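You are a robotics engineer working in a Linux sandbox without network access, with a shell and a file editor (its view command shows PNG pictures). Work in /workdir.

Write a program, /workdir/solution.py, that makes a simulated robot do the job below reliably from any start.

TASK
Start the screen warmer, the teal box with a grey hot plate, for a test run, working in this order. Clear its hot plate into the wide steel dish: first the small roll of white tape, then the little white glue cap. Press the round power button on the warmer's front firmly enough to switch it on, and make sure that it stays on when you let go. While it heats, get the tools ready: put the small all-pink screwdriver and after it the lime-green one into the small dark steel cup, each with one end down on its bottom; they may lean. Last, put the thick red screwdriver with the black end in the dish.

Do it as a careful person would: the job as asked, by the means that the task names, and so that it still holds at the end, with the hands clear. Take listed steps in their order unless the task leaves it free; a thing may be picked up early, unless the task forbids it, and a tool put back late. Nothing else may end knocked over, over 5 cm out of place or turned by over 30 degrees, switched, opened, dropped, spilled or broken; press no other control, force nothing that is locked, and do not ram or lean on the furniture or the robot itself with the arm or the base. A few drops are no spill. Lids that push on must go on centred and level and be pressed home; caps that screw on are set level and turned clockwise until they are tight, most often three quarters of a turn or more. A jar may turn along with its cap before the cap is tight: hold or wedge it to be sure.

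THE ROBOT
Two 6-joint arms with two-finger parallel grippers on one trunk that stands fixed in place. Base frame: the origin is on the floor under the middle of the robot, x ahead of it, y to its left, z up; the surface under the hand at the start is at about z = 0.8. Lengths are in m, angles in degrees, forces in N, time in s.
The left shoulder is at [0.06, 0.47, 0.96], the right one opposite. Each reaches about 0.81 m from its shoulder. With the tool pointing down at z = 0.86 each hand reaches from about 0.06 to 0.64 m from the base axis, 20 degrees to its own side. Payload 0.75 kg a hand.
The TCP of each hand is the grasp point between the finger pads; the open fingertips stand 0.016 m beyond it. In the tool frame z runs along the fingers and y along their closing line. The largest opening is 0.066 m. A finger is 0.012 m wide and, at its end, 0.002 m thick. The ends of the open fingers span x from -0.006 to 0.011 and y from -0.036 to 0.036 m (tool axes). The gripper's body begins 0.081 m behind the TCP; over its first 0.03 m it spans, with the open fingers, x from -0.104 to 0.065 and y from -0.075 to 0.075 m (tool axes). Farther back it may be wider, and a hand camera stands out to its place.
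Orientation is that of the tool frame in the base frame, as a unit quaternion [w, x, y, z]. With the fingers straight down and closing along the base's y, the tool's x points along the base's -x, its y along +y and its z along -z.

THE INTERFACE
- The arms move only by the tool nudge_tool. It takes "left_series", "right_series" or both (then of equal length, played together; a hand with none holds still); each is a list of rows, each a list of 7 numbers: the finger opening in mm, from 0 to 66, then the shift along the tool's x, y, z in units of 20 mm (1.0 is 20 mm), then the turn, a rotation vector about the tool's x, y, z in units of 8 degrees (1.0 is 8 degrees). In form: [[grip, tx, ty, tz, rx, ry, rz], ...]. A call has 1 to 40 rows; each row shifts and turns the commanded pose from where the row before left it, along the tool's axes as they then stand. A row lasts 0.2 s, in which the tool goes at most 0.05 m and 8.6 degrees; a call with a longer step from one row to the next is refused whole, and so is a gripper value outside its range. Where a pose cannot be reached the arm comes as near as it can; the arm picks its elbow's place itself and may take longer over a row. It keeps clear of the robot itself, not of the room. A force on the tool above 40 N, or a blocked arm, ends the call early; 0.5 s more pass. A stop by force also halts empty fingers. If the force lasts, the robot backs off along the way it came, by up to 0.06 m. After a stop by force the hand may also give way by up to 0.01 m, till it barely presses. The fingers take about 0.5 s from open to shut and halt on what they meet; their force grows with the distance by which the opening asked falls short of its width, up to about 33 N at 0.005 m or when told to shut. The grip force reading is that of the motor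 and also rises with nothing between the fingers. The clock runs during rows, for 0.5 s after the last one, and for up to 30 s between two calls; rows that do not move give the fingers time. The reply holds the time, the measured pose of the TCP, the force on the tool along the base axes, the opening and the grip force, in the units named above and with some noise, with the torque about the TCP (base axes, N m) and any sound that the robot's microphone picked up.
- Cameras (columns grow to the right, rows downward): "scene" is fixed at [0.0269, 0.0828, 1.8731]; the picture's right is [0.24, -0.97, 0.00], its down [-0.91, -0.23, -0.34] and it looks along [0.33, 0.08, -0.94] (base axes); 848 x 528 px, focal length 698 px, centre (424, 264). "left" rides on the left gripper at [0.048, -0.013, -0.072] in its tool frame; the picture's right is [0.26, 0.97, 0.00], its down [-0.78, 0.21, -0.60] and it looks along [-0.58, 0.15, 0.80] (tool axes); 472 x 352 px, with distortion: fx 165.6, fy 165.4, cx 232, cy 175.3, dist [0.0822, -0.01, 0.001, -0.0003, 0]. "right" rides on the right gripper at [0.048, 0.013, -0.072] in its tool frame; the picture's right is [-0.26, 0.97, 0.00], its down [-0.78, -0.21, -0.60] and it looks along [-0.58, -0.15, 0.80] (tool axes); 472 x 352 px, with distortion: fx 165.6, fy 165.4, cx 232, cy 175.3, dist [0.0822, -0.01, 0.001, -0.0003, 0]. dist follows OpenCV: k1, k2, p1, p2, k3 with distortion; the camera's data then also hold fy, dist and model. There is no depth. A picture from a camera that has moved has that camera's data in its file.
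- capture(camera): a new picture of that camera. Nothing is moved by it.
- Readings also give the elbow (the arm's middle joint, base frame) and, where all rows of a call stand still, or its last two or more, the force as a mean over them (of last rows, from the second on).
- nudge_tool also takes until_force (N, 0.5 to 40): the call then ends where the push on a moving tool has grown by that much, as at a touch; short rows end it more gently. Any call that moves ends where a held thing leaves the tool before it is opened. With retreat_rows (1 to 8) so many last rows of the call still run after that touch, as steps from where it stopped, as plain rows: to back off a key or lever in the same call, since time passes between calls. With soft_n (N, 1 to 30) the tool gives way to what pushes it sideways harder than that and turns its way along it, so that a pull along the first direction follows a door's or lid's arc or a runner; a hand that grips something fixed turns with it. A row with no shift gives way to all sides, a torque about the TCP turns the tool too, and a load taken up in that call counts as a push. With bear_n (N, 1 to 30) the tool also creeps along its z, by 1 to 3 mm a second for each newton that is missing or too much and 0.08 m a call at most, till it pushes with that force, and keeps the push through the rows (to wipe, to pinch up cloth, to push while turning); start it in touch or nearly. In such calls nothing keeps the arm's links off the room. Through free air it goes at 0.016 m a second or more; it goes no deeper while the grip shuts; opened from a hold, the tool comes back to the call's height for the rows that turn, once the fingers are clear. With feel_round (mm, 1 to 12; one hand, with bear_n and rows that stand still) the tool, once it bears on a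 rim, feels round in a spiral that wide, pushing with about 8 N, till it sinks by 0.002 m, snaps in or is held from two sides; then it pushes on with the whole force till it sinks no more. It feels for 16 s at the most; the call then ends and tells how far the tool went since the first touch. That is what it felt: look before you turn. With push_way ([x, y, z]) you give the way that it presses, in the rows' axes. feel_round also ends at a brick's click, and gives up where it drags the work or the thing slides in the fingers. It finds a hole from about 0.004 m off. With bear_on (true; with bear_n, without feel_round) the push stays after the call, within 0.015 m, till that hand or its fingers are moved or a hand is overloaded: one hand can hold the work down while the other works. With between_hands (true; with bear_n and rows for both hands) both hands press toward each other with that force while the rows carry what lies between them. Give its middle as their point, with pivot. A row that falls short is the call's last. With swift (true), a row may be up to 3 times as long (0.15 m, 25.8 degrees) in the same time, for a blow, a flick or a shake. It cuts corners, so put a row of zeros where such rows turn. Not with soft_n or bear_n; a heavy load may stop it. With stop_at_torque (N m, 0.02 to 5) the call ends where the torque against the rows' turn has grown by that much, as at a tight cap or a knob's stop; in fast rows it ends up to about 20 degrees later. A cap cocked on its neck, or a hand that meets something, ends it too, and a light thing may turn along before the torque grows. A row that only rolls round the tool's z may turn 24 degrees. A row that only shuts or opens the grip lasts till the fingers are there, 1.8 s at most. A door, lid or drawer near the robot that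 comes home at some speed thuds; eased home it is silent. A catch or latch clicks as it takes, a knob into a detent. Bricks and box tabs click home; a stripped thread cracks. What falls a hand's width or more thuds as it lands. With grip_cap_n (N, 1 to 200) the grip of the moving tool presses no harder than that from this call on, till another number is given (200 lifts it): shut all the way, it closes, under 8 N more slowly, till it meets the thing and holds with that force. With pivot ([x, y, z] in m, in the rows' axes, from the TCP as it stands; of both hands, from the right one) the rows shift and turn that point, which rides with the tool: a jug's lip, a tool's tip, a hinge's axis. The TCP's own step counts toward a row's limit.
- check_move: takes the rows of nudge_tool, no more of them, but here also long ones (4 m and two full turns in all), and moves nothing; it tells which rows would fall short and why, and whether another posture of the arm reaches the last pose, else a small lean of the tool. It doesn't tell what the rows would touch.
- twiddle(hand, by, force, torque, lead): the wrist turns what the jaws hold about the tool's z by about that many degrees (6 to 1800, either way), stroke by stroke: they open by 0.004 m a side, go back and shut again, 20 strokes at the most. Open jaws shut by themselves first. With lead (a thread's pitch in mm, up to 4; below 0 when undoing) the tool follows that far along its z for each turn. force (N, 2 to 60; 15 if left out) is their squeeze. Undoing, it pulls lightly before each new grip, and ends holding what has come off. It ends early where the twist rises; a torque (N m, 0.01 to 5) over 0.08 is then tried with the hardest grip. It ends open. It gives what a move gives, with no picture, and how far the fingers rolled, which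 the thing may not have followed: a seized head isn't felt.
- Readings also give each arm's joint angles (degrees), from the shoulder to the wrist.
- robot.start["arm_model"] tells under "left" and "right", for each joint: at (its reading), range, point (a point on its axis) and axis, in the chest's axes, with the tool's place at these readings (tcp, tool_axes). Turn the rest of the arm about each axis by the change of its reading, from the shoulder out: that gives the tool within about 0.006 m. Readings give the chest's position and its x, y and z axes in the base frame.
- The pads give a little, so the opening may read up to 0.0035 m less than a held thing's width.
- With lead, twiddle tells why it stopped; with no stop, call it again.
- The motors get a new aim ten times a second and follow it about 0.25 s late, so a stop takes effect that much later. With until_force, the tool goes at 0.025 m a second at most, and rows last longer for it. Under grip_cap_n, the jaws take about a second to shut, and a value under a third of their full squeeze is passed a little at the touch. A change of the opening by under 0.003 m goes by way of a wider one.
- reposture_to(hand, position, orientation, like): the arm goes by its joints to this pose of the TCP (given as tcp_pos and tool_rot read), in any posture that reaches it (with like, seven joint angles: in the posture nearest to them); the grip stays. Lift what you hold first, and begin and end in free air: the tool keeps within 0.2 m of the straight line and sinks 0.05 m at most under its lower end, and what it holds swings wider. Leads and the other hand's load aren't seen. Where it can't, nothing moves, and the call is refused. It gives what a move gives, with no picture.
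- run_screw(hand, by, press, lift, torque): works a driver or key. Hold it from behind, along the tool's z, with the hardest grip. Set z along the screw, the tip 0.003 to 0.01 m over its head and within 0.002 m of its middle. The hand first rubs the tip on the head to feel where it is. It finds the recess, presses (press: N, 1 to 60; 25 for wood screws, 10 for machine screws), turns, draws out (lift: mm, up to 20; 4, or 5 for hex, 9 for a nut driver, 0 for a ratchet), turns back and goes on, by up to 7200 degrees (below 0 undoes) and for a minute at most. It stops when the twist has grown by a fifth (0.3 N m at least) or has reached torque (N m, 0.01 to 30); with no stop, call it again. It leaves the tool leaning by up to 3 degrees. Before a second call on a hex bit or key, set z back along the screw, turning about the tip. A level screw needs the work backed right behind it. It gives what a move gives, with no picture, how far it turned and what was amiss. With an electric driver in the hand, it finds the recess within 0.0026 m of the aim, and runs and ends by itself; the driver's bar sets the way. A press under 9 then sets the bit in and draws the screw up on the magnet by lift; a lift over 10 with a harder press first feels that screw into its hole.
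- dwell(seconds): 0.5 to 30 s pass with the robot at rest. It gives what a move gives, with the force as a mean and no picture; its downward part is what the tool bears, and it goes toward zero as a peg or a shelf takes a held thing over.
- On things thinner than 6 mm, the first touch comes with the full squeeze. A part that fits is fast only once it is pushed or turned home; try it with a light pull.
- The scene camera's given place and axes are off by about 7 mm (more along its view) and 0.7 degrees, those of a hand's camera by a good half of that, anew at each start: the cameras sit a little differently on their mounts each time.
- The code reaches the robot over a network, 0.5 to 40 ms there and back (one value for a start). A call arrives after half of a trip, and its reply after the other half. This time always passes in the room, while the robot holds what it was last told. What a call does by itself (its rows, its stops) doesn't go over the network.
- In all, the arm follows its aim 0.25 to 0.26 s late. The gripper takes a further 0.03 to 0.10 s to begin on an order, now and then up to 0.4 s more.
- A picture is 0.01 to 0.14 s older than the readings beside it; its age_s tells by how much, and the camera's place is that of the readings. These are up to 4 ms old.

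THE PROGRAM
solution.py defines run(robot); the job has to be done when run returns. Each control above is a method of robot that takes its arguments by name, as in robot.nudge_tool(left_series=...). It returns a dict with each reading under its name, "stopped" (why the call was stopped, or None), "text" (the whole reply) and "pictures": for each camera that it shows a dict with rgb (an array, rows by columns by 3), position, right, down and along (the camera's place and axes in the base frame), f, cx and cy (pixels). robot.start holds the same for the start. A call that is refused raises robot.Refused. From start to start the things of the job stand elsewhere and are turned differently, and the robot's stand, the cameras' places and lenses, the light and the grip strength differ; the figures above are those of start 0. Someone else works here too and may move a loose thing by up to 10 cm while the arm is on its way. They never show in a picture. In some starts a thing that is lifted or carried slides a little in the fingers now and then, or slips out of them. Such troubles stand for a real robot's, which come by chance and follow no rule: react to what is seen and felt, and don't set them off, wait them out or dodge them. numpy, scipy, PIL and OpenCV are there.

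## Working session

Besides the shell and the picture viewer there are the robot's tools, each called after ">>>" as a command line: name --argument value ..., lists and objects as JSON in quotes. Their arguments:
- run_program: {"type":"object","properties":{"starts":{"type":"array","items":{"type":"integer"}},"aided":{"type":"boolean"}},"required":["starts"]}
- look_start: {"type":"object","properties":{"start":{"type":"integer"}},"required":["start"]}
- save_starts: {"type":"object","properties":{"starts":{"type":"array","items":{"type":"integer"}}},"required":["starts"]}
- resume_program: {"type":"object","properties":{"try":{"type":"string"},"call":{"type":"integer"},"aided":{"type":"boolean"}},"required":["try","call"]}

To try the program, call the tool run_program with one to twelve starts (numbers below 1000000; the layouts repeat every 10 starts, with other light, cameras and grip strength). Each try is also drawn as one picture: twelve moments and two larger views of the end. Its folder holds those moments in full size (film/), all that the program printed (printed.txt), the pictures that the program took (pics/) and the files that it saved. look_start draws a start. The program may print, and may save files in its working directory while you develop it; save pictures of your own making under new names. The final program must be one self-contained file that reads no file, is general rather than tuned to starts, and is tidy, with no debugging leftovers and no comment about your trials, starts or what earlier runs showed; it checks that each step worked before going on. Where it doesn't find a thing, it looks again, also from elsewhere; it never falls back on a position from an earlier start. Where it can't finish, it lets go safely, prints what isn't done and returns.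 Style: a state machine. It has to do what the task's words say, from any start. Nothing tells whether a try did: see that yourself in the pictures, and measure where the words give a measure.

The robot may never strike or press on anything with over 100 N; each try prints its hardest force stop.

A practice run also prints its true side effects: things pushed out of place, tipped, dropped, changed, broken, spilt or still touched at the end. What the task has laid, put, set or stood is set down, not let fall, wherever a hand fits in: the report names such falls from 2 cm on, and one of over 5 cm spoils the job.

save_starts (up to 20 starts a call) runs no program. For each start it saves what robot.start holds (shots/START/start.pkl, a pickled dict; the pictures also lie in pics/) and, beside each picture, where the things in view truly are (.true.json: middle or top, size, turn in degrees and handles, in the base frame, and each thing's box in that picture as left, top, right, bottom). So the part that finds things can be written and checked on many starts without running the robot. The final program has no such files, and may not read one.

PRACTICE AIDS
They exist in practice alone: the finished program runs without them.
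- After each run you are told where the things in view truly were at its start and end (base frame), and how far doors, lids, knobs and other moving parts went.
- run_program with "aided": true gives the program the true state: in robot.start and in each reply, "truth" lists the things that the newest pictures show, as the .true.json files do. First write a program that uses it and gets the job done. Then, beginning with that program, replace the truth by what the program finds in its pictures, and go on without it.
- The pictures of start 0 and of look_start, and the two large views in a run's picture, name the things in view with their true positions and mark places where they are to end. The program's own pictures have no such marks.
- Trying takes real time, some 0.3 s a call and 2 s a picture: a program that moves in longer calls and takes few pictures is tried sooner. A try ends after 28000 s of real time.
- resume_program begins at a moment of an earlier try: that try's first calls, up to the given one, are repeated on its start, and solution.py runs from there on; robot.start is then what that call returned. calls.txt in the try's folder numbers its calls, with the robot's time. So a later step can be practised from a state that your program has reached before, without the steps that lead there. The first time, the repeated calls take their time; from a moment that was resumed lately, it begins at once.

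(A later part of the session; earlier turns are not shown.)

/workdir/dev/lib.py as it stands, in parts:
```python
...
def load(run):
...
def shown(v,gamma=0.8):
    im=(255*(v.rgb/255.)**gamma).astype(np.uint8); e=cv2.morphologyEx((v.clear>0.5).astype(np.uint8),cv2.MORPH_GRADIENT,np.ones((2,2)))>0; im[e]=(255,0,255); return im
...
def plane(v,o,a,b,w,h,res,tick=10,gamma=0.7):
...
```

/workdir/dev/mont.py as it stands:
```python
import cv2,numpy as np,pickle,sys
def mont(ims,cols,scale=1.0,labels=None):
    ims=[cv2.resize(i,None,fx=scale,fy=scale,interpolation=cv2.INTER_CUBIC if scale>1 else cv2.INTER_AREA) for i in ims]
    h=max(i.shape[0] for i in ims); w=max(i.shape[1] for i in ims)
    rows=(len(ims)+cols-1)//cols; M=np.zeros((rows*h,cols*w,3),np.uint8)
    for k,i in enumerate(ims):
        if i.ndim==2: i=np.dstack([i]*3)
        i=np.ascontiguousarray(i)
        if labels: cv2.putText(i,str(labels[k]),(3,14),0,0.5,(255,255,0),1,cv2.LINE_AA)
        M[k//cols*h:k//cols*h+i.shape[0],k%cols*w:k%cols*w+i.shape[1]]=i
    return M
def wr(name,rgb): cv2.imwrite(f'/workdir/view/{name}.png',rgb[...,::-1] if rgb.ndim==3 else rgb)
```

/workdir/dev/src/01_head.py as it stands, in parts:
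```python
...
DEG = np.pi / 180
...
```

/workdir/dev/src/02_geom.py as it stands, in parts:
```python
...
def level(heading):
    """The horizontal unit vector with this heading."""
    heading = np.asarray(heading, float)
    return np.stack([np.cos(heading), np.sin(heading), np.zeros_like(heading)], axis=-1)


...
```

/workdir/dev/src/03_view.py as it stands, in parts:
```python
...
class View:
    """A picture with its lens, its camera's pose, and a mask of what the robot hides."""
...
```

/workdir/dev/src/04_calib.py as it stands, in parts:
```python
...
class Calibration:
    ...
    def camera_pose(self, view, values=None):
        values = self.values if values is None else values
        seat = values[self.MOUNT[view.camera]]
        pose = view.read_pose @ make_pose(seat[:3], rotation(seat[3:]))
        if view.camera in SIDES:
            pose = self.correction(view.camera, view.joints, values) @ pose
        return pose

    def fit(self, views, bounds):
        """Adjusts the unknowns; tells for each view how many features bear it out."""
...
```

```bash
cd /workdir; cat dev/e3.py; cat dev/lib.py; cat runs/005_start5/dbg.txt | cut -c1-260
```

```text
SURVEY=[(25,0.30,0.28,0,0),(15,0.38,0.24,-50,10),(-10,0.30,0.32,45,-10),(-25,0.42,0.23,-90,0),(-30,0.40,0.23,-150,0),(-40,0.36,0.25,60,15),(-45,0.52,0.22,0,25),(-55,0.42,0.23,-45,-15)]
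def run(robot):
    rig=Rig(robot); L,R=rig.arms['left'],rig.arms['right']
    def park(a): a.swing(a.station(65*DEG,0.24,0.28))
    park(R); park(L)
    views=[rig.look('scene')]
    for a in (R,L):
        for s,r,h,t,ti in SURVEY:
            a.swing(a.station(s*DEG,r,h,t*DEG,ti*DEG)); views.append(rig.look(a.side))
        park(a)
    n=rig.calibration.fit(views,(np.array([0.2,-0.8]),np.array([1.1,1.0])))
    dbg('table',rig.calibration.table)
    def P(p,h=0,t=0,pt=(0.004,0,0.016)):
        A=tool_axes(h*DEG,t*DEG); return make_pose(np.array(p)-A@pt,A)
    def tip(a): return carry(a.pose,np.array([[0.004,0,0.016]]))[0]
    def rep(a,tag,T): dbg(tag,'err',(difference(a.pose,T)*[1000,1000,1000,57,57,57]).round(1),'lag',(difference(a.read_pose(),a.aim)[:3]*1000).round(1),'F',a.reading('force'))
    def settle(a,T,n=3):
        for i in range(n):
            a.slide(difference(T,a.pose),0.03); rep(a,' settle',T)
    L.swing(L.station(-10*DEG,0.33,0.25)); L.set_grip(0.025)
    for xy,h,t in [((0.36,0.41),0,0),((0.52,0.27),-20,25)]:
        T=P([*xy,0.86],h,t); L.swing(T); rep(L,'hover',T)
        T=P([*xy,0.825],h,t); L.glide(T); rep(L,'down',T)
        T=P([*xy,0.812],h,t); L.slide(difference(T,L.pose),0.03); rep(L,'down2',T)
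        T=P([*xy,0.800],h,t)
        d=difference(T,L.pose); d[2]-=0.008
        L.slide(d,0.012,until_force=4); rep(L,'touch',T)
        L.follow([],rest=2); rep(L,'rest',T)
        for i in range(4): L.slide(np.array([0,0,-0.0015,0,0,0])); rep(L,'more',T)
        T=P([*xy,0.87],h,t); L.glide(T); rep(L,'up',T); settle(L,T,2)
        rig.readings=robot.dwell(seconds=5); rep(L,'dwell',T)
    L.swing(P([0.3,0.45,0.98])); L.swing(P([0.25,0.57,0.95])); L.set_grip(0.066)
    T=P([0.27,0.575,0.86],-10,30); L.swing(T); rig.look('left')
    T=P([0.285,0.57,0.837],-10,42); L.swing(T); rep(L,'front',T); dbg(L.read_joints()/DEG); rig.look('left'); L.set_grip(0,grip_cap_n=10)
    for x in (0.295,0.303):
        T=P([x,0.57,0.837],-10,42); L.slide(difference(T,L.pose),0.03); rep(L,'near',T)
    for i in range(14):
        d=difference(T,L.pose)*0.5; d[0]=0.002; d[3:]=0
        L.slide(d); dbg('push',tip(L),L.reading('force'),(difference(L.read_pose(),L.aim)[:3]*1000).round(1))
        if i%3==0: rig.look('left')
    T=P([0.275,0.57,0.845],-10,42); L.glide(T); L.set_grip(0.066); rig.look('left')
    T=P([0.26,0.575,0.87],-10,20); L.swing(T); rig.look('left')
    rig.readings=robot.dwell(seconds=10); rig.look('left'); dbg(rig.readings['text'])
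import glob,pickle,sys,json
sys.path.insert(0,'/workdir/dev')
from mont import mont,wr
for f in sorted(glob.glob('/workdir/dev/src/*.py')): exec(compile(open(f).read(),f,'exec'))
np.set_printoptions(suppress=True,precision=4,linewidth=200)
def dbg(*a): pass
def load(run):
    d=pickle.load(open(glob.glob(f'/workdir/runs/{run}*/log.pkl')[0],'rb')); vs=[]
    for x in d['views']:
        v=View.__new__(View); v.__dict__.update(x['view']); h,w=v.rgb.shape[:2]
        v.clear=np.unpackbits(v.clear)[:h*w].reshape(h,w).astype(np.float32); v.readings=x['readings']; v.call=x['call']; v.cal=x['cal']; vs.append(v)
    class Rb: start=d['start']
    rig=Rig(Rb); rig.calibration.values=vs[-1].cal.copy() if vs else 0
    for v in vs: v.pose=rig.calibration.camera_pose(v)
    return d,vs,rig
def shown(v,gamma=0.8):
    im=(255*(v.rgb/255.)**gamma).astype(np.uint8); e=cv2.morphologyEx((v.clear>0.5).astype(np.uint8),cv2.MORPH_GRADIENT,np.ones((2,2)))>0; im[e]=(255,0,255); return im
def dots(im,v,P,col=(0,255,0),s=1):
    for u in v.project(np.reshape(P,(-1,3))):
        if u[0]>-500: cv2.circle(im,(int(round((u[0]+.5)*s-.5)),int(round((u[1]+.5)*s-.5))),1,col,-1)
    return im
def plane(v,o,a,b,w,h,res,tick=10,gamma=0.7):
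    u,t=np.meshgrid(np.arange(-w/2,w/2,res),np.arange(-h/2,h/2,res)); P=np.array(o)+u[...,None]*np.array(a)+t[...,None]*np.array(b)
    uv=v.project(P).astype(np.float32); im=cv2.remap(v.rgb,uv[...,0],uv[...,1],cv2.INTER_CUBIC)
    im=(255*(im/255.)**gamma).astype(np.uint8)
    if tick:
      for i in range(-20,21):
        for j in range(-20,21):
            cv2.circle(im,(int(round((w/2+i*tick/1000)/res)),int(round((h/2+j*tick/1000)/res))),2 if i==0 or j==0 else 1,(0,255,255) if i and j else (255,255,0),-1)
    return im
def handpose(rig,v,side):
    rig.readings=v.readings; return rig.arms[side].pose
[37 83s] table 0.803168581271467
[40 97s] hover err [ 3.4 -1.   5.1 -0.5 -0.4 -0.2] lag [ 3.4 -0.9  5.1] F [ 2.6 -0.4  6.5]
[41 99s] down err [ 1.7 -1.3  4.6 -0.5 -0.4 -0. ] lag [ 1.8 -1.3  4.7] F [ 3.  -1.1  6.9]
[42 101s] down2 err [ 1.2 -1.5 -0.5 -0.4 -0.2  0.1] lag [ 3.  -2.5  4.1] F [ 2.6 -0.8  6.7]
[43 103s] STOPPED nudge_tool stopped in row 9 (left hand): the force on the tool changed by as much as was asked; the commanded pose now lies on the row's line, as far along as the tool got
[43 103s] touch err [ 0.  -0.8  0.3  0.1  0.1  0.3] lag [0. 0. 0.] F [-2.2  1.4 -5.3]
[44 104s] rest err [-0.7 -0.7  0.3  0.2  0.3  0.3] lag [-0.8  0.   0. ] F [ 6.1 -1.8 -1. ]
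[45 105s] more err [-0.7 -0.7  0.3  0.2  0.2  0.1] lag [-0.8  0.   1.5] F [ 7.1 -0.7  3.7]
[46 106s] more err [-0.7 -0.7  0.2  0.2  0.2  0.1] lag [-0.8  0.   2.9] F [-1.5  0.5  9.1]
[47 107s] more err [-0.6 -0.9  0.2  0.2  0.2  0.1] lag [-0.7 -0.1  4.4] F [ 1.4  1.  12.6]
[48 108s] more err [-0.5 -0.8  0.1  0.2  0.1  0.1] lag [-0.6 -0.1  5.8] F [ 0.   0.7 16. ]
[49 111s] up err [-3.9  0.6 -8.2  0.6  1.8 -0.1] lag [-3.9  0.6 -8.2] F [-1.1  0.4 -9.4]
[50 112s]  settle err [-0.8 -0.9  0.7 -0.1  0.3 -0.1] lag [-4.8 -0.2 -7.5] F [ 4.7 -2.9 -5.9]
[51 113s]  settle err [-0.   0.9  0.9 -0.1  0.2 -0.1] lag [-4.8  0.7 -6.5] F [-0.5  0.  -6. ]
[52 118s] dwell err [ 1.   1.   2.1 -0.2 -0.2 -0.1] lag [-3.8  0.8 -5.3] F [ 4.7 -0.5 -3.7]
[53 121s] hover err [-3.9  3.3 -3.1  0.5  1.  -0.1] lag [-3.9  3.3 -3.1] F [-14.    6.7   2.7]
[54 123s] down err [-0.3  0.1  3.4  0.2  0.4 -0.5] lag [-0.3  0.   3.4] F [ 3.2 -1.   6. ]
[55 125s] down2 err [-0.7  0.4 -1.1  0.3  0.1 -0. ] lag [-0.9  0.6  2.3] F [2.3 1.  5.3]
[56 127s] STOPPED nudge_tool stopped in row 7 (left hand): the force on the tool changed by as much as was asked; the commanded pose now lies on the row's line, as far along as the tool got
[56 127s] touch err [ 0.5 -0.5  2.6 -0.  -0.4 -0. ] lag [0. 0. 0.] F [-3.3  2.  -0.3]
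[57 128s] rest err [ 0.4 -0.5  2.6  0.  -0.3 -0.1] lag [-0.1  0.   0. ] F [-3.   1.3 -1. ]
[58 129s] more err [ 0.4 -0.6  2.6  0.  -0.3 -0.1] lag [-0.1 -0.1  1.5] F [-3.5  1.4  0.5]
[59 130s] more err [ 0.5 -0.7  2.6  0.  -0.3 -0.1] lag [ 0.  -0.2  3. ] F [-6.5  0.9  2.1]
[60 131s] more err [ 0.6 -0.7  2.6 -0.  -0.4 -0. ] lag [ 0.1 -0.2  4.5] F [-6.   1.9  5.1]
[61 132s] more err [ 1.4 -1.4  2.8 -0.1 -0.5 -0. ] lag [ 0.9 -0.8  6.2] F [-2.9 -0.6  5.7]
[62 134s] up err [ -2.8   1.8 -14.6   0.8   1.2   0.4] lag [ -2.8   1.8 -14.6] F [ 0.8 -0.1 -8.8]
[63 136s]  settle err [-0.2 -1.5  0.8 -0.2  0.5 -0.4] lag [ -3.    0.2 -13.7] F [ 0.6 -1.9 -8.8]
[64 137s]  settle err [ 0.7  0.   2.   0.2  0.2 -0.2] lag [ -2.3   0.3 -11.8] F [ 8.7 -3.8 -4.7]
[65 143s] dwell err [ 1.3  0.1  3.5  0.   0.  -0.3] lag [ -1.7   0.4 -10.3] F [ 6.8 -3.4 -4.2]
[71 155s] front err [ 3.5 -1.3  3.6 -0.2 -1.1 -0.3] lag [ 3.4 -1.2  3.6] F [2.1 0.6 5.8]
[71 155s] [ -55.6   -9.2  161.1   82.7   39.  -139.5]
[74 161s] near err [-2.5 -3.2 -0.7 -0.5 -0.1  0. ] lag [ 0.1 -6.8  1.2] F [-6.2 -1.2 -0.5]
[75 162s] near err [-0.2  1.4 -0.6 -0.1  0.1 -0. ] lag [-0.2 -5.4  0.6] F [-9.1 -6.   4.6]
[76 163s] push [0.3045 0.5715 0.8369] [-8.6 -5.1  2.3] [-0.5 -4.6  0.8]
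[78 164s] push [0.3068 0.571  0.837 ] [-9.5 -6.1  2.8] [-0.2 -4.4  0.8]
[79 165s] SOUND ['heard: click']
[79 165s] push [0.3088 0.5704 0.8366] [-10.5  -5.6   3.9] [-0.2 -4.5  0.4]
[80 166s] push [0.309  0.5704 0.8356] [-14.9  -5.5   3. ] [-1.9 -4.3 -0.7]
[82 167s] push [0.3092 0.57   0.835 ] [-19.   -6.3   2.8] [-3.6 -4.6 -1.9]
[83 168s] push [0.3103 0.5691 0.8353] [-19.8  -5.4   0.1] [-4.5 -5.5 -2.6]
[84 169s] push [0.3123 0.5697 0.8358] [-21.2  -6.5   2.4] [-4.5 -5.4 -2.8]
[86 170s] push [0.3135 0.5693 0.8364] [-18.7  -6.3   1.1] [-5.3 -5.9 -2.8]
[87 171s] push [0.3151 0.5697 0.8368] [-21.2  -6.6   2. ] [-5.6 -5.8 -2.6]
[88 172s] push [0.3179 0.5696 0.8362] [-21.5  -6.8   3.6] [-4.8 -6.1 -3.2]
[90 173s] push [0.3199 0.5707 0.8371] [-16.6  -7.    3.7] [-4.9 -5.2 -2.7]
[91 174s] push [0.3225 0.5698 0.8362] [-18.1  -6.5   3.4] [-4.3 -5.7 -3.4]
[92 175s] push [0.3245 0.5698 0.837 ] [-17.6  -5.7   0.9] [-4.3 -5.7 -3. ]
[94 176s] push [0.3265 0.5699 0.8376] [-21.9  -6.6   6.4] [-4.3 -5.8 -2.3]
[101 192s] clock: 192.5
left_tcp_pos: [0.2604, 0.5721, 0.8849]
left_tool_rot: [0.183, 0.092, 0.979, -0.024]
left_force: [3.1, 3.5, -6.1]
left_mean force: [1.55, 2.96, -7.95]
left_wrist_torque: [0.06, -0.06, 0.05]
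left_opening: 0.0661
left_grip_force: 0.0
left_joint angles: [-42.3, -22.0, 0.0, 151.1, 26.6, 41.6, -71.8]
left_elbow: [0.0182, 0.4318, 1.2609]
right_tcp_pos: [0.1598, -0.6875, 1.0769]
right_tool_rot: [0.001, 0.537, 0.843, 0.008]
right_force: [0.3, 0.4, -0.9]
right_mean force: [0.09, -0.37, -0.04]
right_wrist_torque: [0.01, 0.0, -0.01]
right_opening: 0.0661
right_grip_force: 0.0
right_joint angles: [-66.1, -22.2, 0.0, 109.1, 0.8, 93.6, -1.1]
right_elbow: [0.036, -0.417, 1.26]
chest position: [-0.0001, 0.0001, 0.96]
chest axes: [[1.0, 0.0, 0.0], [0.0, 1.0, 0.0], [0.0, 0.0, 1.0]]
[101 192s] cpu 8.314024927999998
```

```bash
cd /workdir; cat dev/mont.py; cat > /tmp/a.py <<'E'
exec(open('/workdir/dev/lib.py').read())
d,vs,rig=load('005')
for v in vs[17:]: print(v.index,v.call,v.readings['clock'])
ims=[shown(v) for v in vs[17:]]
H=[np.hstack(ims[i:i+3]+[np.zeros_like(ims[0])]*(3-len(ims[i:i+3]))) for i in range(0,len(ims),3)]
wr('a',np.vstack(H))
for i,(n,k,o) in enumerate(d['calls']):
    if i in (77,78,79): print(i,n,list(o.keys())); print(o['text'][:300])
E
python3 /tmp/a.py
```

```text
import cv2,numpy as np,pickle,sys
def mont(ims,cols,scale=1.0,labels=None):
    ims=[cv2.resize(i,None,fx=scale,fy=scale,interpolation=cv2.INTER_CUBIC if scale>1 else cv2.INTER_AREA) for i in ims]
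    h=max(i.shape[0] for i in ims); w=max(i.shape[1] for i in ims)
    rows=(len(ims)+cols-1)//cols; M=np.zeros((rows*h,cols*w,3),np.uint8)
    for k,i in enumerate(ims):
        if i.ndim==2: i=np.dstack([i]*3)
        i=np.ascontiguousarray(i)
        if labels: cv2.putText(i,str(labels[k]),(3,14),0,0.5,(255,255,0),1,cv2.LINE_AA)
        M[k//cols*h:k//cols*h+i.shape[0],k%cols*w:k%cols*w+i.shape[1]]=i
    return M
def wr(name,rgb): cv2.imwrite(f'/workdir/view/{name}.png',rgb[...,::-1] if rgb.ndim==3 else rgb)
17 70 153.0
18 72 155.0
19 77 163.0
20 81 165.9
21 85 168.8
22 89 171.7
23 93 174.6
24 97 179.7
25 99 181.9
26 101 192.5
77 nudge_tool ['stopped', 'text', 'clock', 'left_tcp_pos', 'left_tool_rot', 'left_force', 'left_wrist_torque', 'left_opening', 'left_grip_force', 'left_joint angles', 'left_elbow', 'right_tcp_pos', 'right_tool_rot', 'right_force', 'right_wrist_torque', 'right_opening', 'right_grip_force', 'right_joint angles', 'right_elbow', "left joints allow a turn about the tool's z of", 'chest position', 'chest axes']
clock: 164.0
left_tcp_pos: [0.3002, 0.5759, 0.8527]
left_tool_rot: [0.361, 0.09, 0.928, -0.022]
left_force: [-9.5, -6.1, 2.8]
left_wrist_torque: [-0.2, -0.25, -0.34]
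left_opening: 0.0
left_grip_force: 0.0
left_joint angles: [-49.7, -6.6, 0.0, 158.5, 86.1, 35.2, -137.8]
left_elbow: [0.076, 0.4889, 1.
78 nudge_tool ['stopped', 'text', 'clock', 'left_tcp_pos', 'left_tool_rot', 'left_force', 'left_wrist_torque', 'left_opening', 'left_grip_force', 'left_joint angles', 'left_elbow', 'right_tcp_pos', 'right_tool_rot', 'right_force', 'right_wrist_torque', 'right_opening', 'right_grip_force', 'right_joint angles', 'right_elbow', "left joints allow a turn about the tool's z of", 'chest position', 'chest axes', 'heard']
clock: 165.0
left_tcp_pos: [0.3022, 0.5753, 0.8523]
left_tool_rot: [0.36, 0.09, 0.928, -0.022]
left_force: [-10.5, -5.6, 3.9]
left_wrist_torque: [-0.19, -0.21, -0.31]
left_opening: 0.0
left_grip_force: 0.1
left_joint angles: [-49.1, -6.4, 0.0, 158.3, 86.6, 34.8, -137.8]
left_elbow: [0.0769, 0.4891, 
79 nudge_tool ['stopped', 'text', 'clock', 'left_tcp_pos', 'left_tool_rot', 'left_force', 'left_wrist_torque', 'left_opening', 'left_grip_force', 'left_joint angles', 'left_elbow', 'right_tcp_pos', 'right_tool_rot', 'right_force', 'right_wrist_torque', 'right_opening', 'right_grip_force', 'right_joint angles', 'right_elbow', "left joints allow a turn about the tool's z of", 'chest position', 'chest axes']
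clock: 165.9
left_tcp_pos: [0.3025, 0.5753, 0.8513]
left_tool_rot: [0.357, 0.088, 0.93, -0.021]
left_force: [-14.9, -5.5, 3.0]
left_wrist_torque: [-0.3, -0.29, -0.24]
left_opening: 0.0
left_grip_force: 0.2
left_joint angles: [-48.7, -6.3, 0.0, 158.2, 86.6, 34.3, -137.3]
left_elbow: [0.077, 0.4901, 1
```

View /workdir/view/a.png

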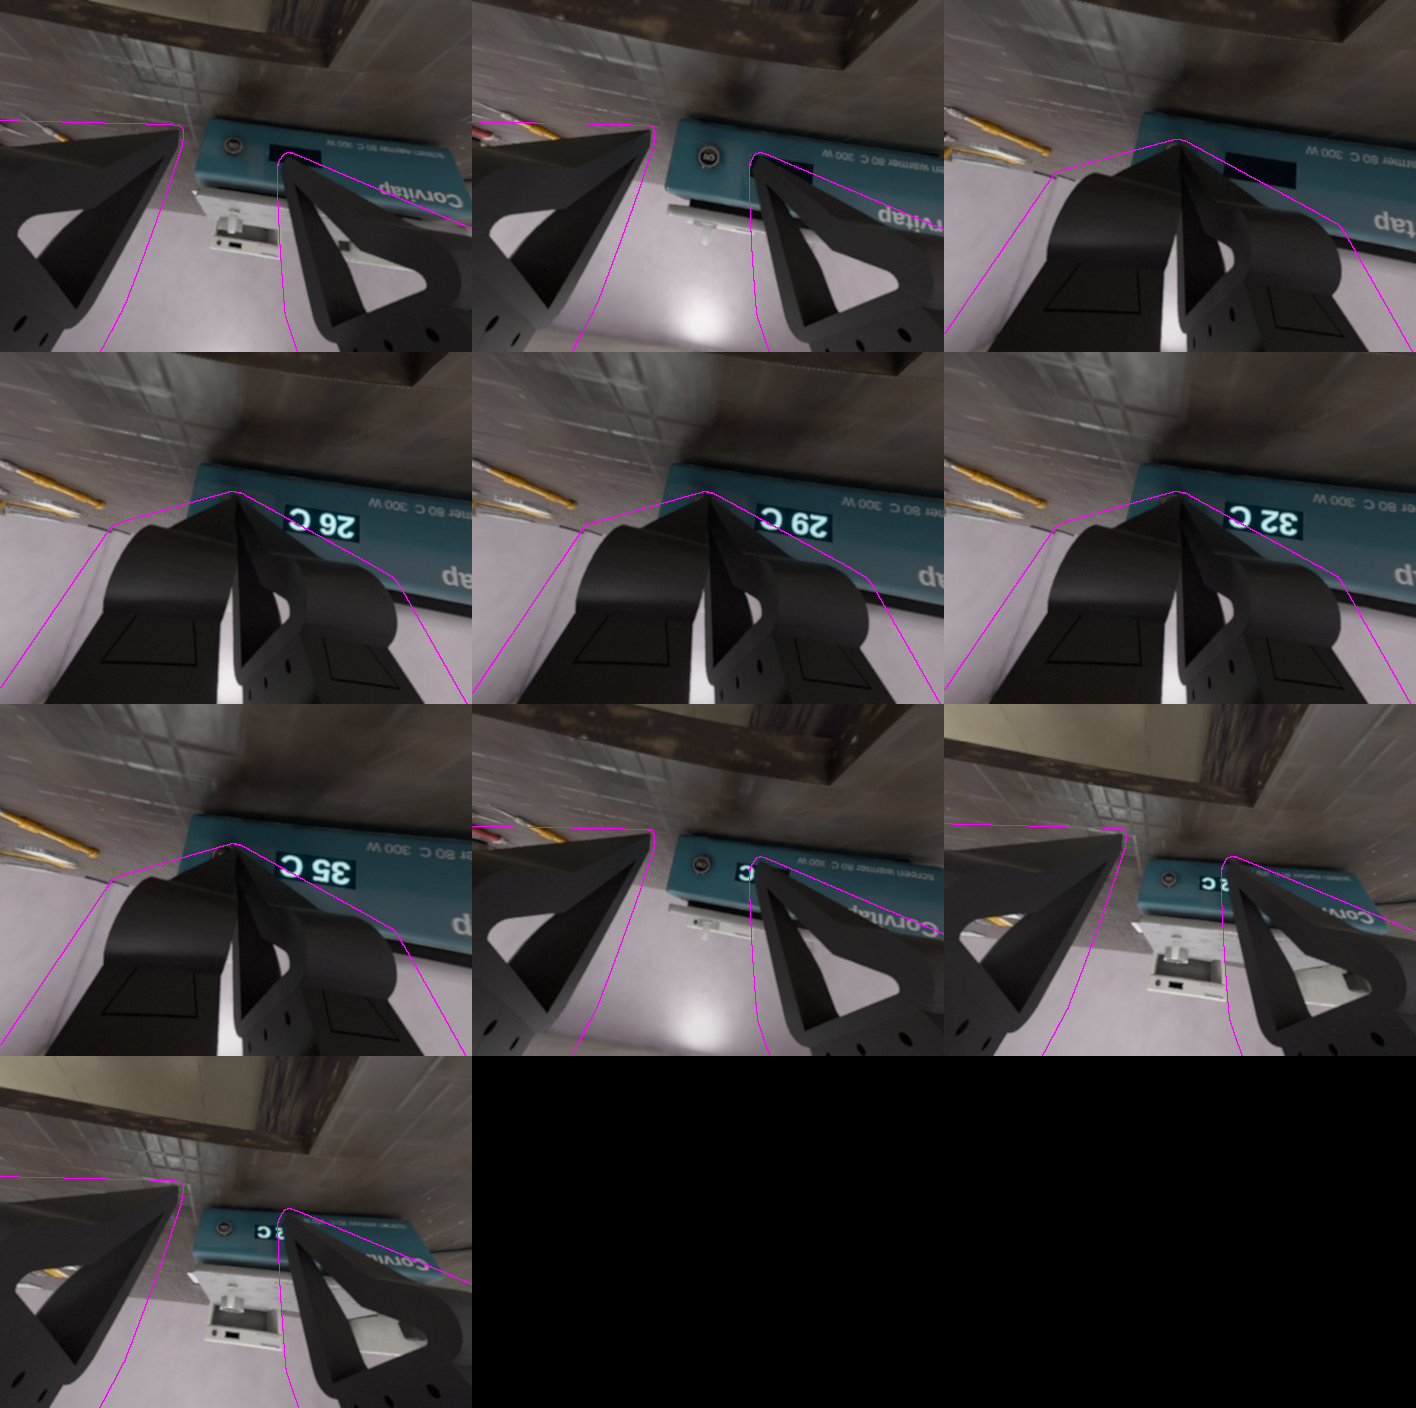

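```bash
cd /workdir
cat > /tmp/a.py <<'E'
exec(open('/workdir/dev/lib.py').read())
d,vs,rig=load('005')
print(d['calls'][78][2]['heard'])
wr('a',mont([shown(v) for v in vs[1:17]],4,0.85,list(range(1,17))))
wr('b',cv2.resize(shown(vs[0]),None,fx=1.6,fy=1.6,interpolation=cv2.INTER_CUBIC))
E
python3 /tmp/a.py
```

```text
click
```

View /workdir/view/a.png

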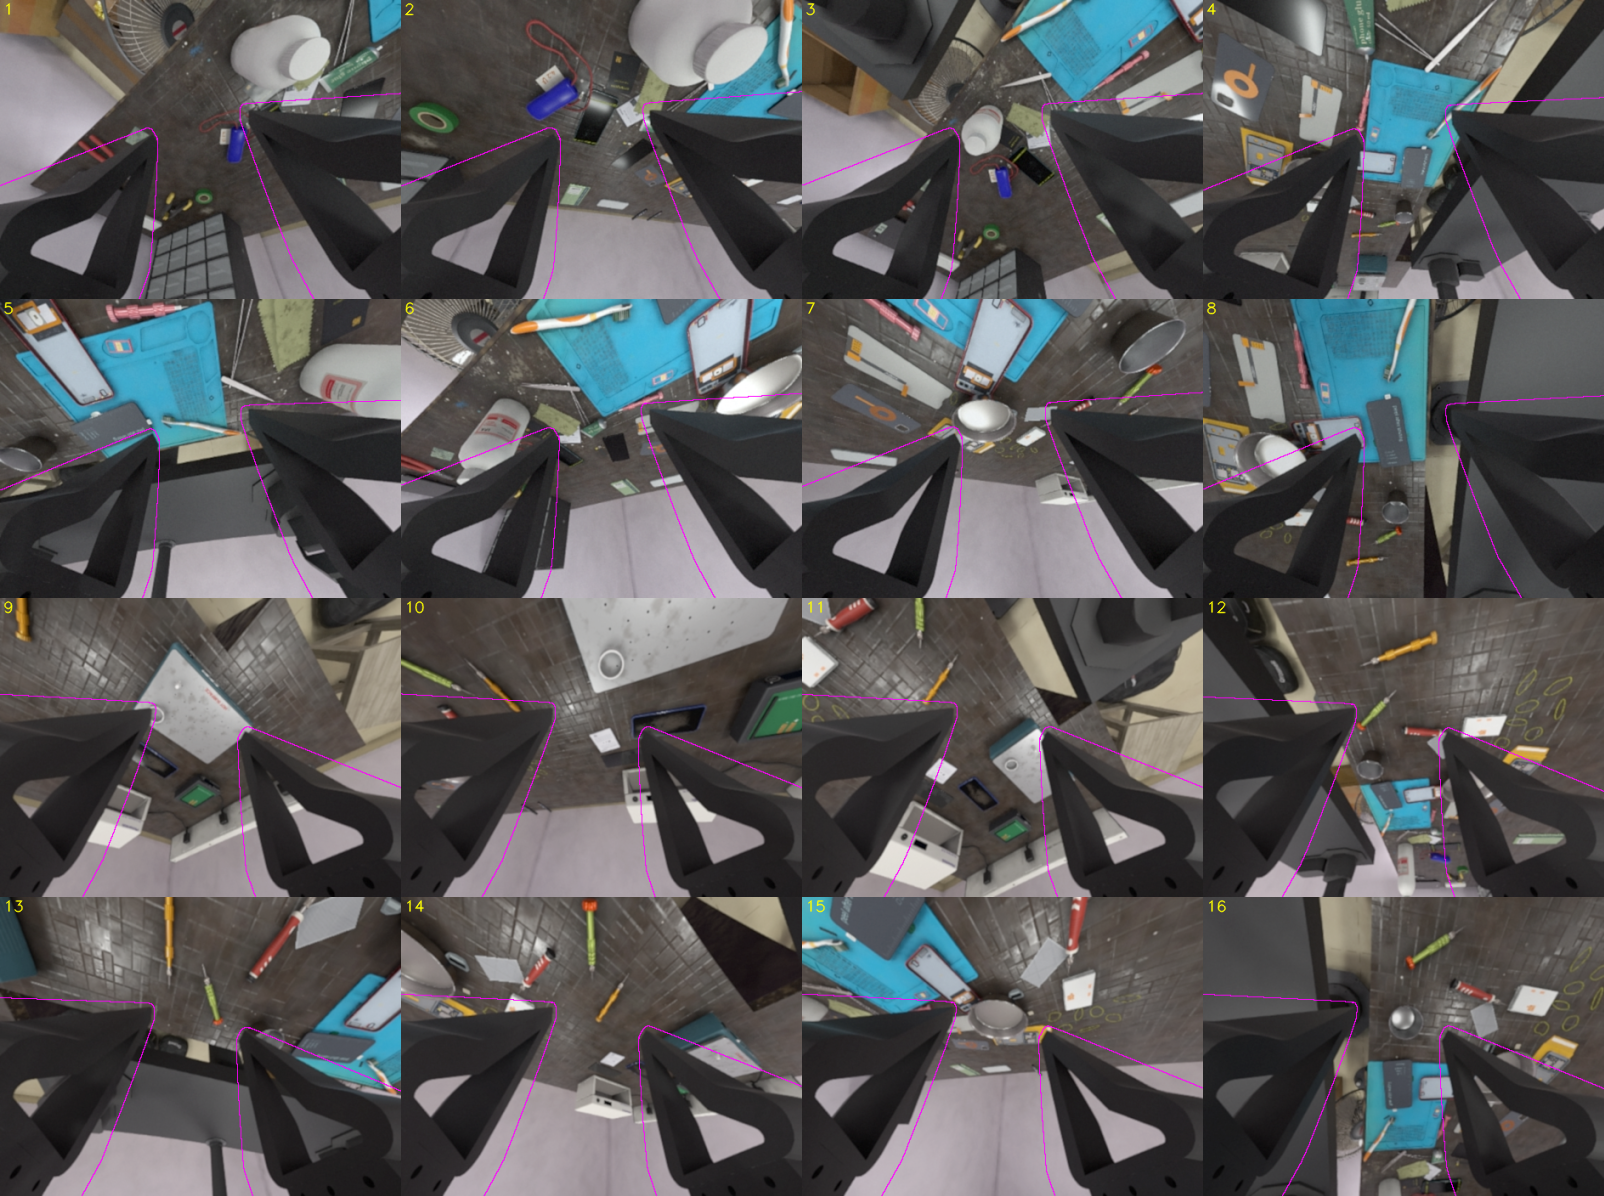

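View /workdir/view/b.png

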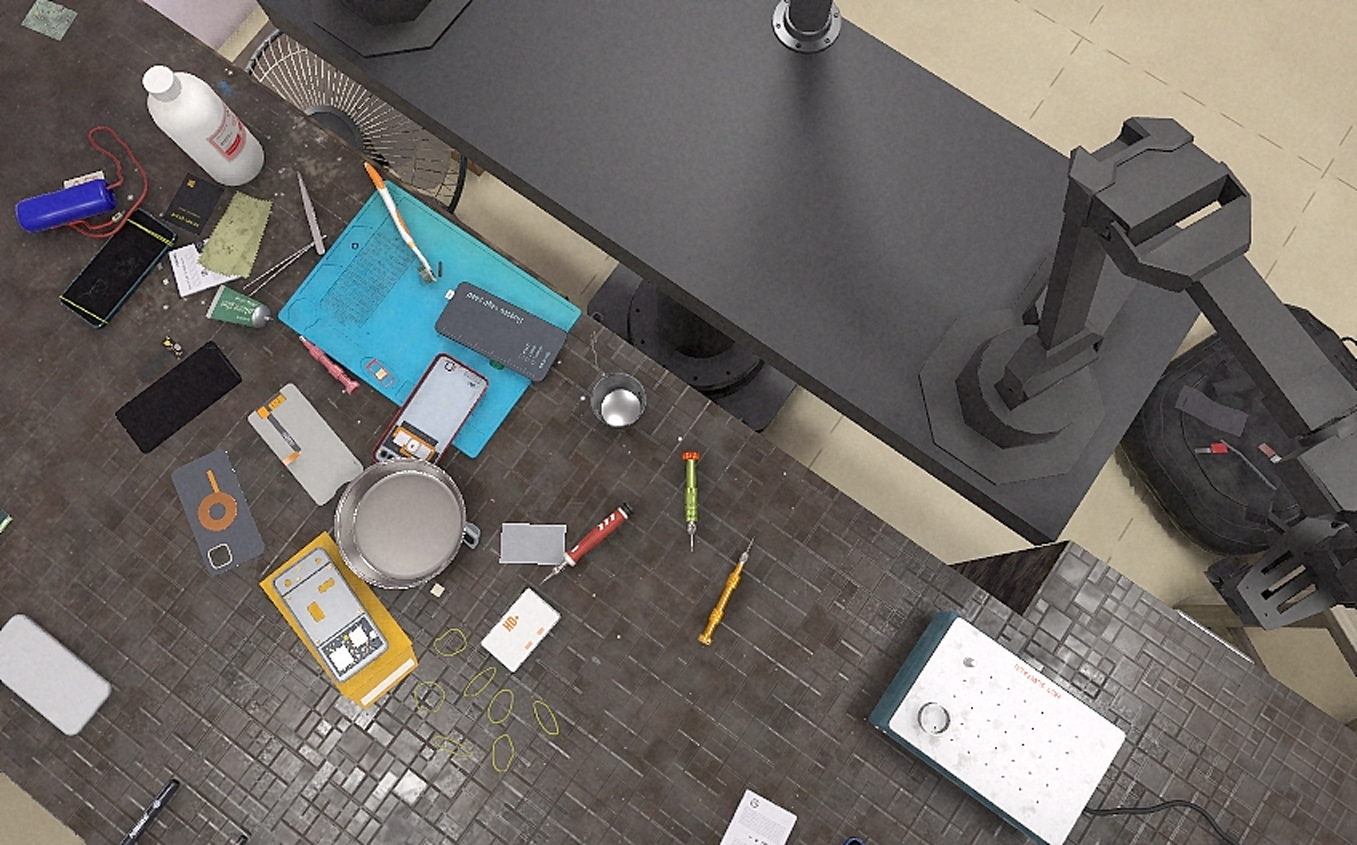

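```bash
cd /workdir; cat dev/tab.py; python3 - <<'E'
import json,glob
f=sorted(glob.glob('shots/0/**/*scene*.true.json',recursive=True))[0]
d=json.load(open(f)); print(type(d), len(d))
for t in (d if isinstance(d,list) else d.get('things',d)): print(json.dumps(t)[:330])
E
ls runs/005_start5 runs/005_start5/film | head -40
```

```text
import json,pickle,sys,glob
names=["screen warmer","screen warmer key","tape roll","glue cap","steel parts dish","steel rinse cup","pink screwdriver","green screwdriver","green swivel cap","red screwdriver","red swivel cap","silicone repair mat"]
def truth(s):
    d={}
    for c in ['scene','left','right']:
        for t in json.load(open(f'shots/{s}/pics/000_{c}.true.json'))['things']: d.setdefault(t['name'],t)
    return d
if __name__=='__main__':
  for n in names:
    print(n)
    for s in range(20):
        t=truth(s).get(n)
        if t: print('  ',s,t['centre'],t.get('size'),t.get('yaw'),t.get('tilt'),t.get('axis',''),t.get('foot_top_z',''))
        else: print('  ',s,None)
  for s in range(20):
    st=pickle.load(open(f'shots/{s}/start.pkl','rb'))
    print(s,st['left_tcp_pos'],st['right_tcp_pos'],st['chest position'],st['pictures']['scene']['position'],st['pictures']['scene']['f'],st['pictures']['left']['f'],st['arm_model']['left']['point'][1])
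<class 'dict'> 2
{"name": "tape roll", "centre": [0.425, 0.58, 0.891], "size": [0.033, 0.033, 0.014], "yaw": -90.0, "tilt": 0, "foot_top_z": [0.884, 0.898], "box": [166, 164, 190, 186]}
{"name": "steel parts dish", "centre": [0.595, -0.019, 0.821], "size": [0.15, 0.146, 0.042], "yaw": -90.0, "tilt": 0, "foot_top_z": [0.8, 0.842], "box": [521, 139, 612, 222]}
{"name": "glue cap", "centre": [0.355, 0.58, 0.895], "size": [0.013, 0.013, 0.022], "yaw": -90.0, "tilt": 0, "foot_top_z": [0.884, 0.906], "box": [156, 209, 167, 220]}
{"name": "screen warmer key", "centre": [0.313, 0.57, 0.837], "handles": [[0.312, 0.57, 0.837]], "moves": "slides", "axis": [1.0, 0.0, 0.0], "now": -0.0, "shut_open": [0.0, 0.002], "box": [164, 250, 176, 256]}
{"name": "pink screwdriver", "centre": [0.498, -0.232, 0.806], "size": [0.012, 0.012, 0.102], "yaw": 83.0, "tilt": 91, "foot_top_z": [0.799, 0.813], "box": [650, 256, 711, 281]}
{"name": "steel rinse cup", "centre": [0.31, 0.096, 0.826], "size": [0.064, 0.062, 0.052], "yaw": -158.0, "tilt": 0, "foot_top_z": [0.8, 0.852], "box": [438, 303, 481, 348]}
{"name": "green screwdriver", "centre": [0.383, 0.239, 0.807], "size": [0.012, 0.012, 0.109], "yaw": -144.0, "tilt": 93, "foot_top_z": [0.798, 0.816], "box": [371, 239, 397, 296]}
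{"name": "red screwdriver", "centre": [0.499, 0.164, 0.808], "size": [0.017, 0.017, 0.126], "yaw": -104.0, "tilt": 91, "foot_top_z": [0.796, 0.821], "box": [423, 184, 462, 248]}
{"name": "screen film", "centre": [0.344, -0.078, 0.811], "size": [0.07, 0.158, 0.0], "yaw": -172.0, "tilt": 1, "foot_top_z": [0.809, 0.812], "box": [520, 320, 605, 362]}
{"name": "opened phone", "centre": [0.344, -0.075, 0.807], "size": [0.074, 0.154, 0.007], "yaw": 8.0, "tilt": 179, "foot_top_z": [0.802, 0.812], "box": [520, 324, 604, 362]}
{"name": "green swivel cap", "centre": [0.335, 0.204, 0.81], "moves": "turns", "axis": [0.81, 0.59, -0.05], "pivot": [0.332, 0.202, 0.81], "now": 0.0, "shut_open": [0.0, 360.0], "box": [389, 294, 402, 304]}
{"name": "red swivel cap", "centre": [0.43, 0.18, 0.809], "moves": "turns", "axis": [0.97, -0.23, -0.01], "pivot": [0.426, 0.181, 0.809], "now": -0.0, "shut_open": [0.0, 360.0], "box": [419, 244, 431, 254]}
{"name": "speaker mesh", "centre": [0.323, -0.188, 0.803], "size": [0.02, 0.004, 0.002], "yaw": -142.0, "tilt": 0, "foot_top_z": [0.802, 0.804]}
{"name": "phone back cover", "centre": [0.48, -0.077, 0.808], "size": [0.076, 0.156, 0.007], "yaw": 94.0, "tilt": 179, "foot_top_z": [0.802, 0.813], "box": [563, 215, 612, 289]}
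{"name": "silicone repair mat", "centre": [0.378, -0.163, 0.802], "size": [0.314, 0.225, 0.004], "yaw": -90.0, "tilt": 0, "foot_top_z": [0.8, 0.804], "box": [519, 259, 731, 409]}
{"name": "screen warmer", "centre": [0.39, 0.65, 0.842], "size": [0.22, 0.15, 0.084], "yaw": -90.0, "tilt": 0, "foot_top_z": [0.8, 0.884], "box": [83, 153, 223, 262]}
runs/005_start5:
calls.txt
dbg.txt
film
film.png
log.pkl
pics
printed.txt
solution.py

runs/005_start5/film:
00_0s.png
01_7s.png
02_32s.png
03_45s.png
04_60s.png
05_83s.png
06_99s.png
07_118s.png
08_132s.png
09_153s.png
10_180s.png
11_193s.png
```

```bash
cd /workdir; cat > /tmp/a.py <<'E'
exec(open('/workdir/dev/lib.py').read())
import time
for run in ('004','005'):
    d,vs,rig=load(run); vs=vs[:17]
    c=rig.calibration; c.values[:]=0
    for v in vs: v.pose=c.camera_pose(v)
    keep={}
    st=c._step
    def step(views,poses,points,owner,track,normals,softness):
        m=st(views,poses,points,owner,track,normals,softness); keep.update(points=points,owner=owner,track=track,miss=m); return m
    c._step=step
    n=c.fit(vs,(np.array([0.2,-0.8]),np.array([1.1,1.0])))
    print(run,n,c.table)
    P=keep['points']; cnt=np.bincount(keep['track'],keep['miss']<1)
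    for k in (2,3,4):
        z=(P[cnt>=k,2]-0.8)*1000
        print(k,len(z),np.histogram(z,np.arange(-6,13))[0])
    for y0 in np.arange(-0.6,0.7,0.15):
        m=(cnt>=2)&(P[:,1]>y0)&(P[:,1]<y0+.15)
        if m.sum()>5: print('  y',round(y0,2),m.sum(),(np.percentile(P[m,2],[10,25,50,75])*1000-800).round(1))
E
python3 /tmp/a.py
```

```text
004 [316.  53.  46. 161. 157. 176. 249. 155. 191.  48.  38.  95. 172. 104. 112. 218. 271.] 0.8031864125938901
2 1006 [  5   5   8   8   9  25  30  71 155 160  87  72  57  43  65  38  27  37]
3 316 [ 1  1  1  2  2  6 11 22 35 29 31 32 19 15 29 13 14 16]
4 132 [ 0  0  0  0  0  1  1  7  7 16 14 17  5  7 18  6  6  9]
  y -0.6 42 [2.1 2.6 3.2 4.9]
  y -0.45 185 [1.9 2.4 3.2 5.8]
  y -0.3 169 [1.9 3.2 4.5 8. ]
  y -0.15 167 [3.1 4.5 6.3 9.5]
  y 0.0 135 [-1.5  0.8  3.   4.5]
  y 0.15 183 [ 0.2  2.   3.7 10.4]
  y 0.3 37 [2.  3.5 6.1 9.8]
  y 0.45 13 [2.8 3.2 5.  6.8]
  y 0.6 31 [3.  3.1 4.3 8.1]
005 [132.  17.  20.  96. 104. 134. 136.  96. 115.   0.   0.  27.  68.  59.  70. 109. 128.] 0.803168581271467
2 509 [ 5  0  2  5  1  9 22 33 80 82 45 34 19 31 24 23 12 23]
3 162 [ 1  0  0  0  1  3  6 13 13 23 22 14 10 12  8 10  3 12]
4 72 [ 0  0  0  0  0  0  2  6  3  9 14  9  3  8  5  2  3  6]
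  y -0.6 32 [2.1 2.6 3.  5.2]
  y -0.45 95 [1.3 2.1 3.2 6.8]
  y -0.3 96 [2.5 3.2 4.4 8.3]
  y -0.15 106 [1.8 3.9 5.3 8.4]
  y 0.0 59 [-1.2  1.3  3.   4.4]
  y 0.15 97 [ 0.6  2.7  4.6 11.6]
  y 0.3 19 [-1.6  1.5  3.9  8.1]
```

```bash
cd /workdir; cat > /tmp/b.py <<'E'
exec(open('/workdir/dev/lib.py').read())
import tab
ims=[]
for s in range(20):
    st=pickle.load(open(f'shots/{s}/start.pkl','rb')); v=View('scene',st['pictures']['scene'])
    row=[]
    for c,h in [((0.498,-0.232,0.806),-97),((0.383,0.239,0.807),36),((0.499,0.164,0.808),-14),((0.431,0.33,0.806),160),((0.36,0.6,0.884),0)]:
        row.append(plane(v,c,level(h*DEG),level((h-90)*DEG),0.17,0.05 if c[2]<0.85 else 0.12,0.001,tick=0,gamma=1))
    ims.append(np.vstack(row))
wr('a',mont(ims,10,1,list(range(20))))
E
python3 /tmp/b.py
```

```text
(no output)
```

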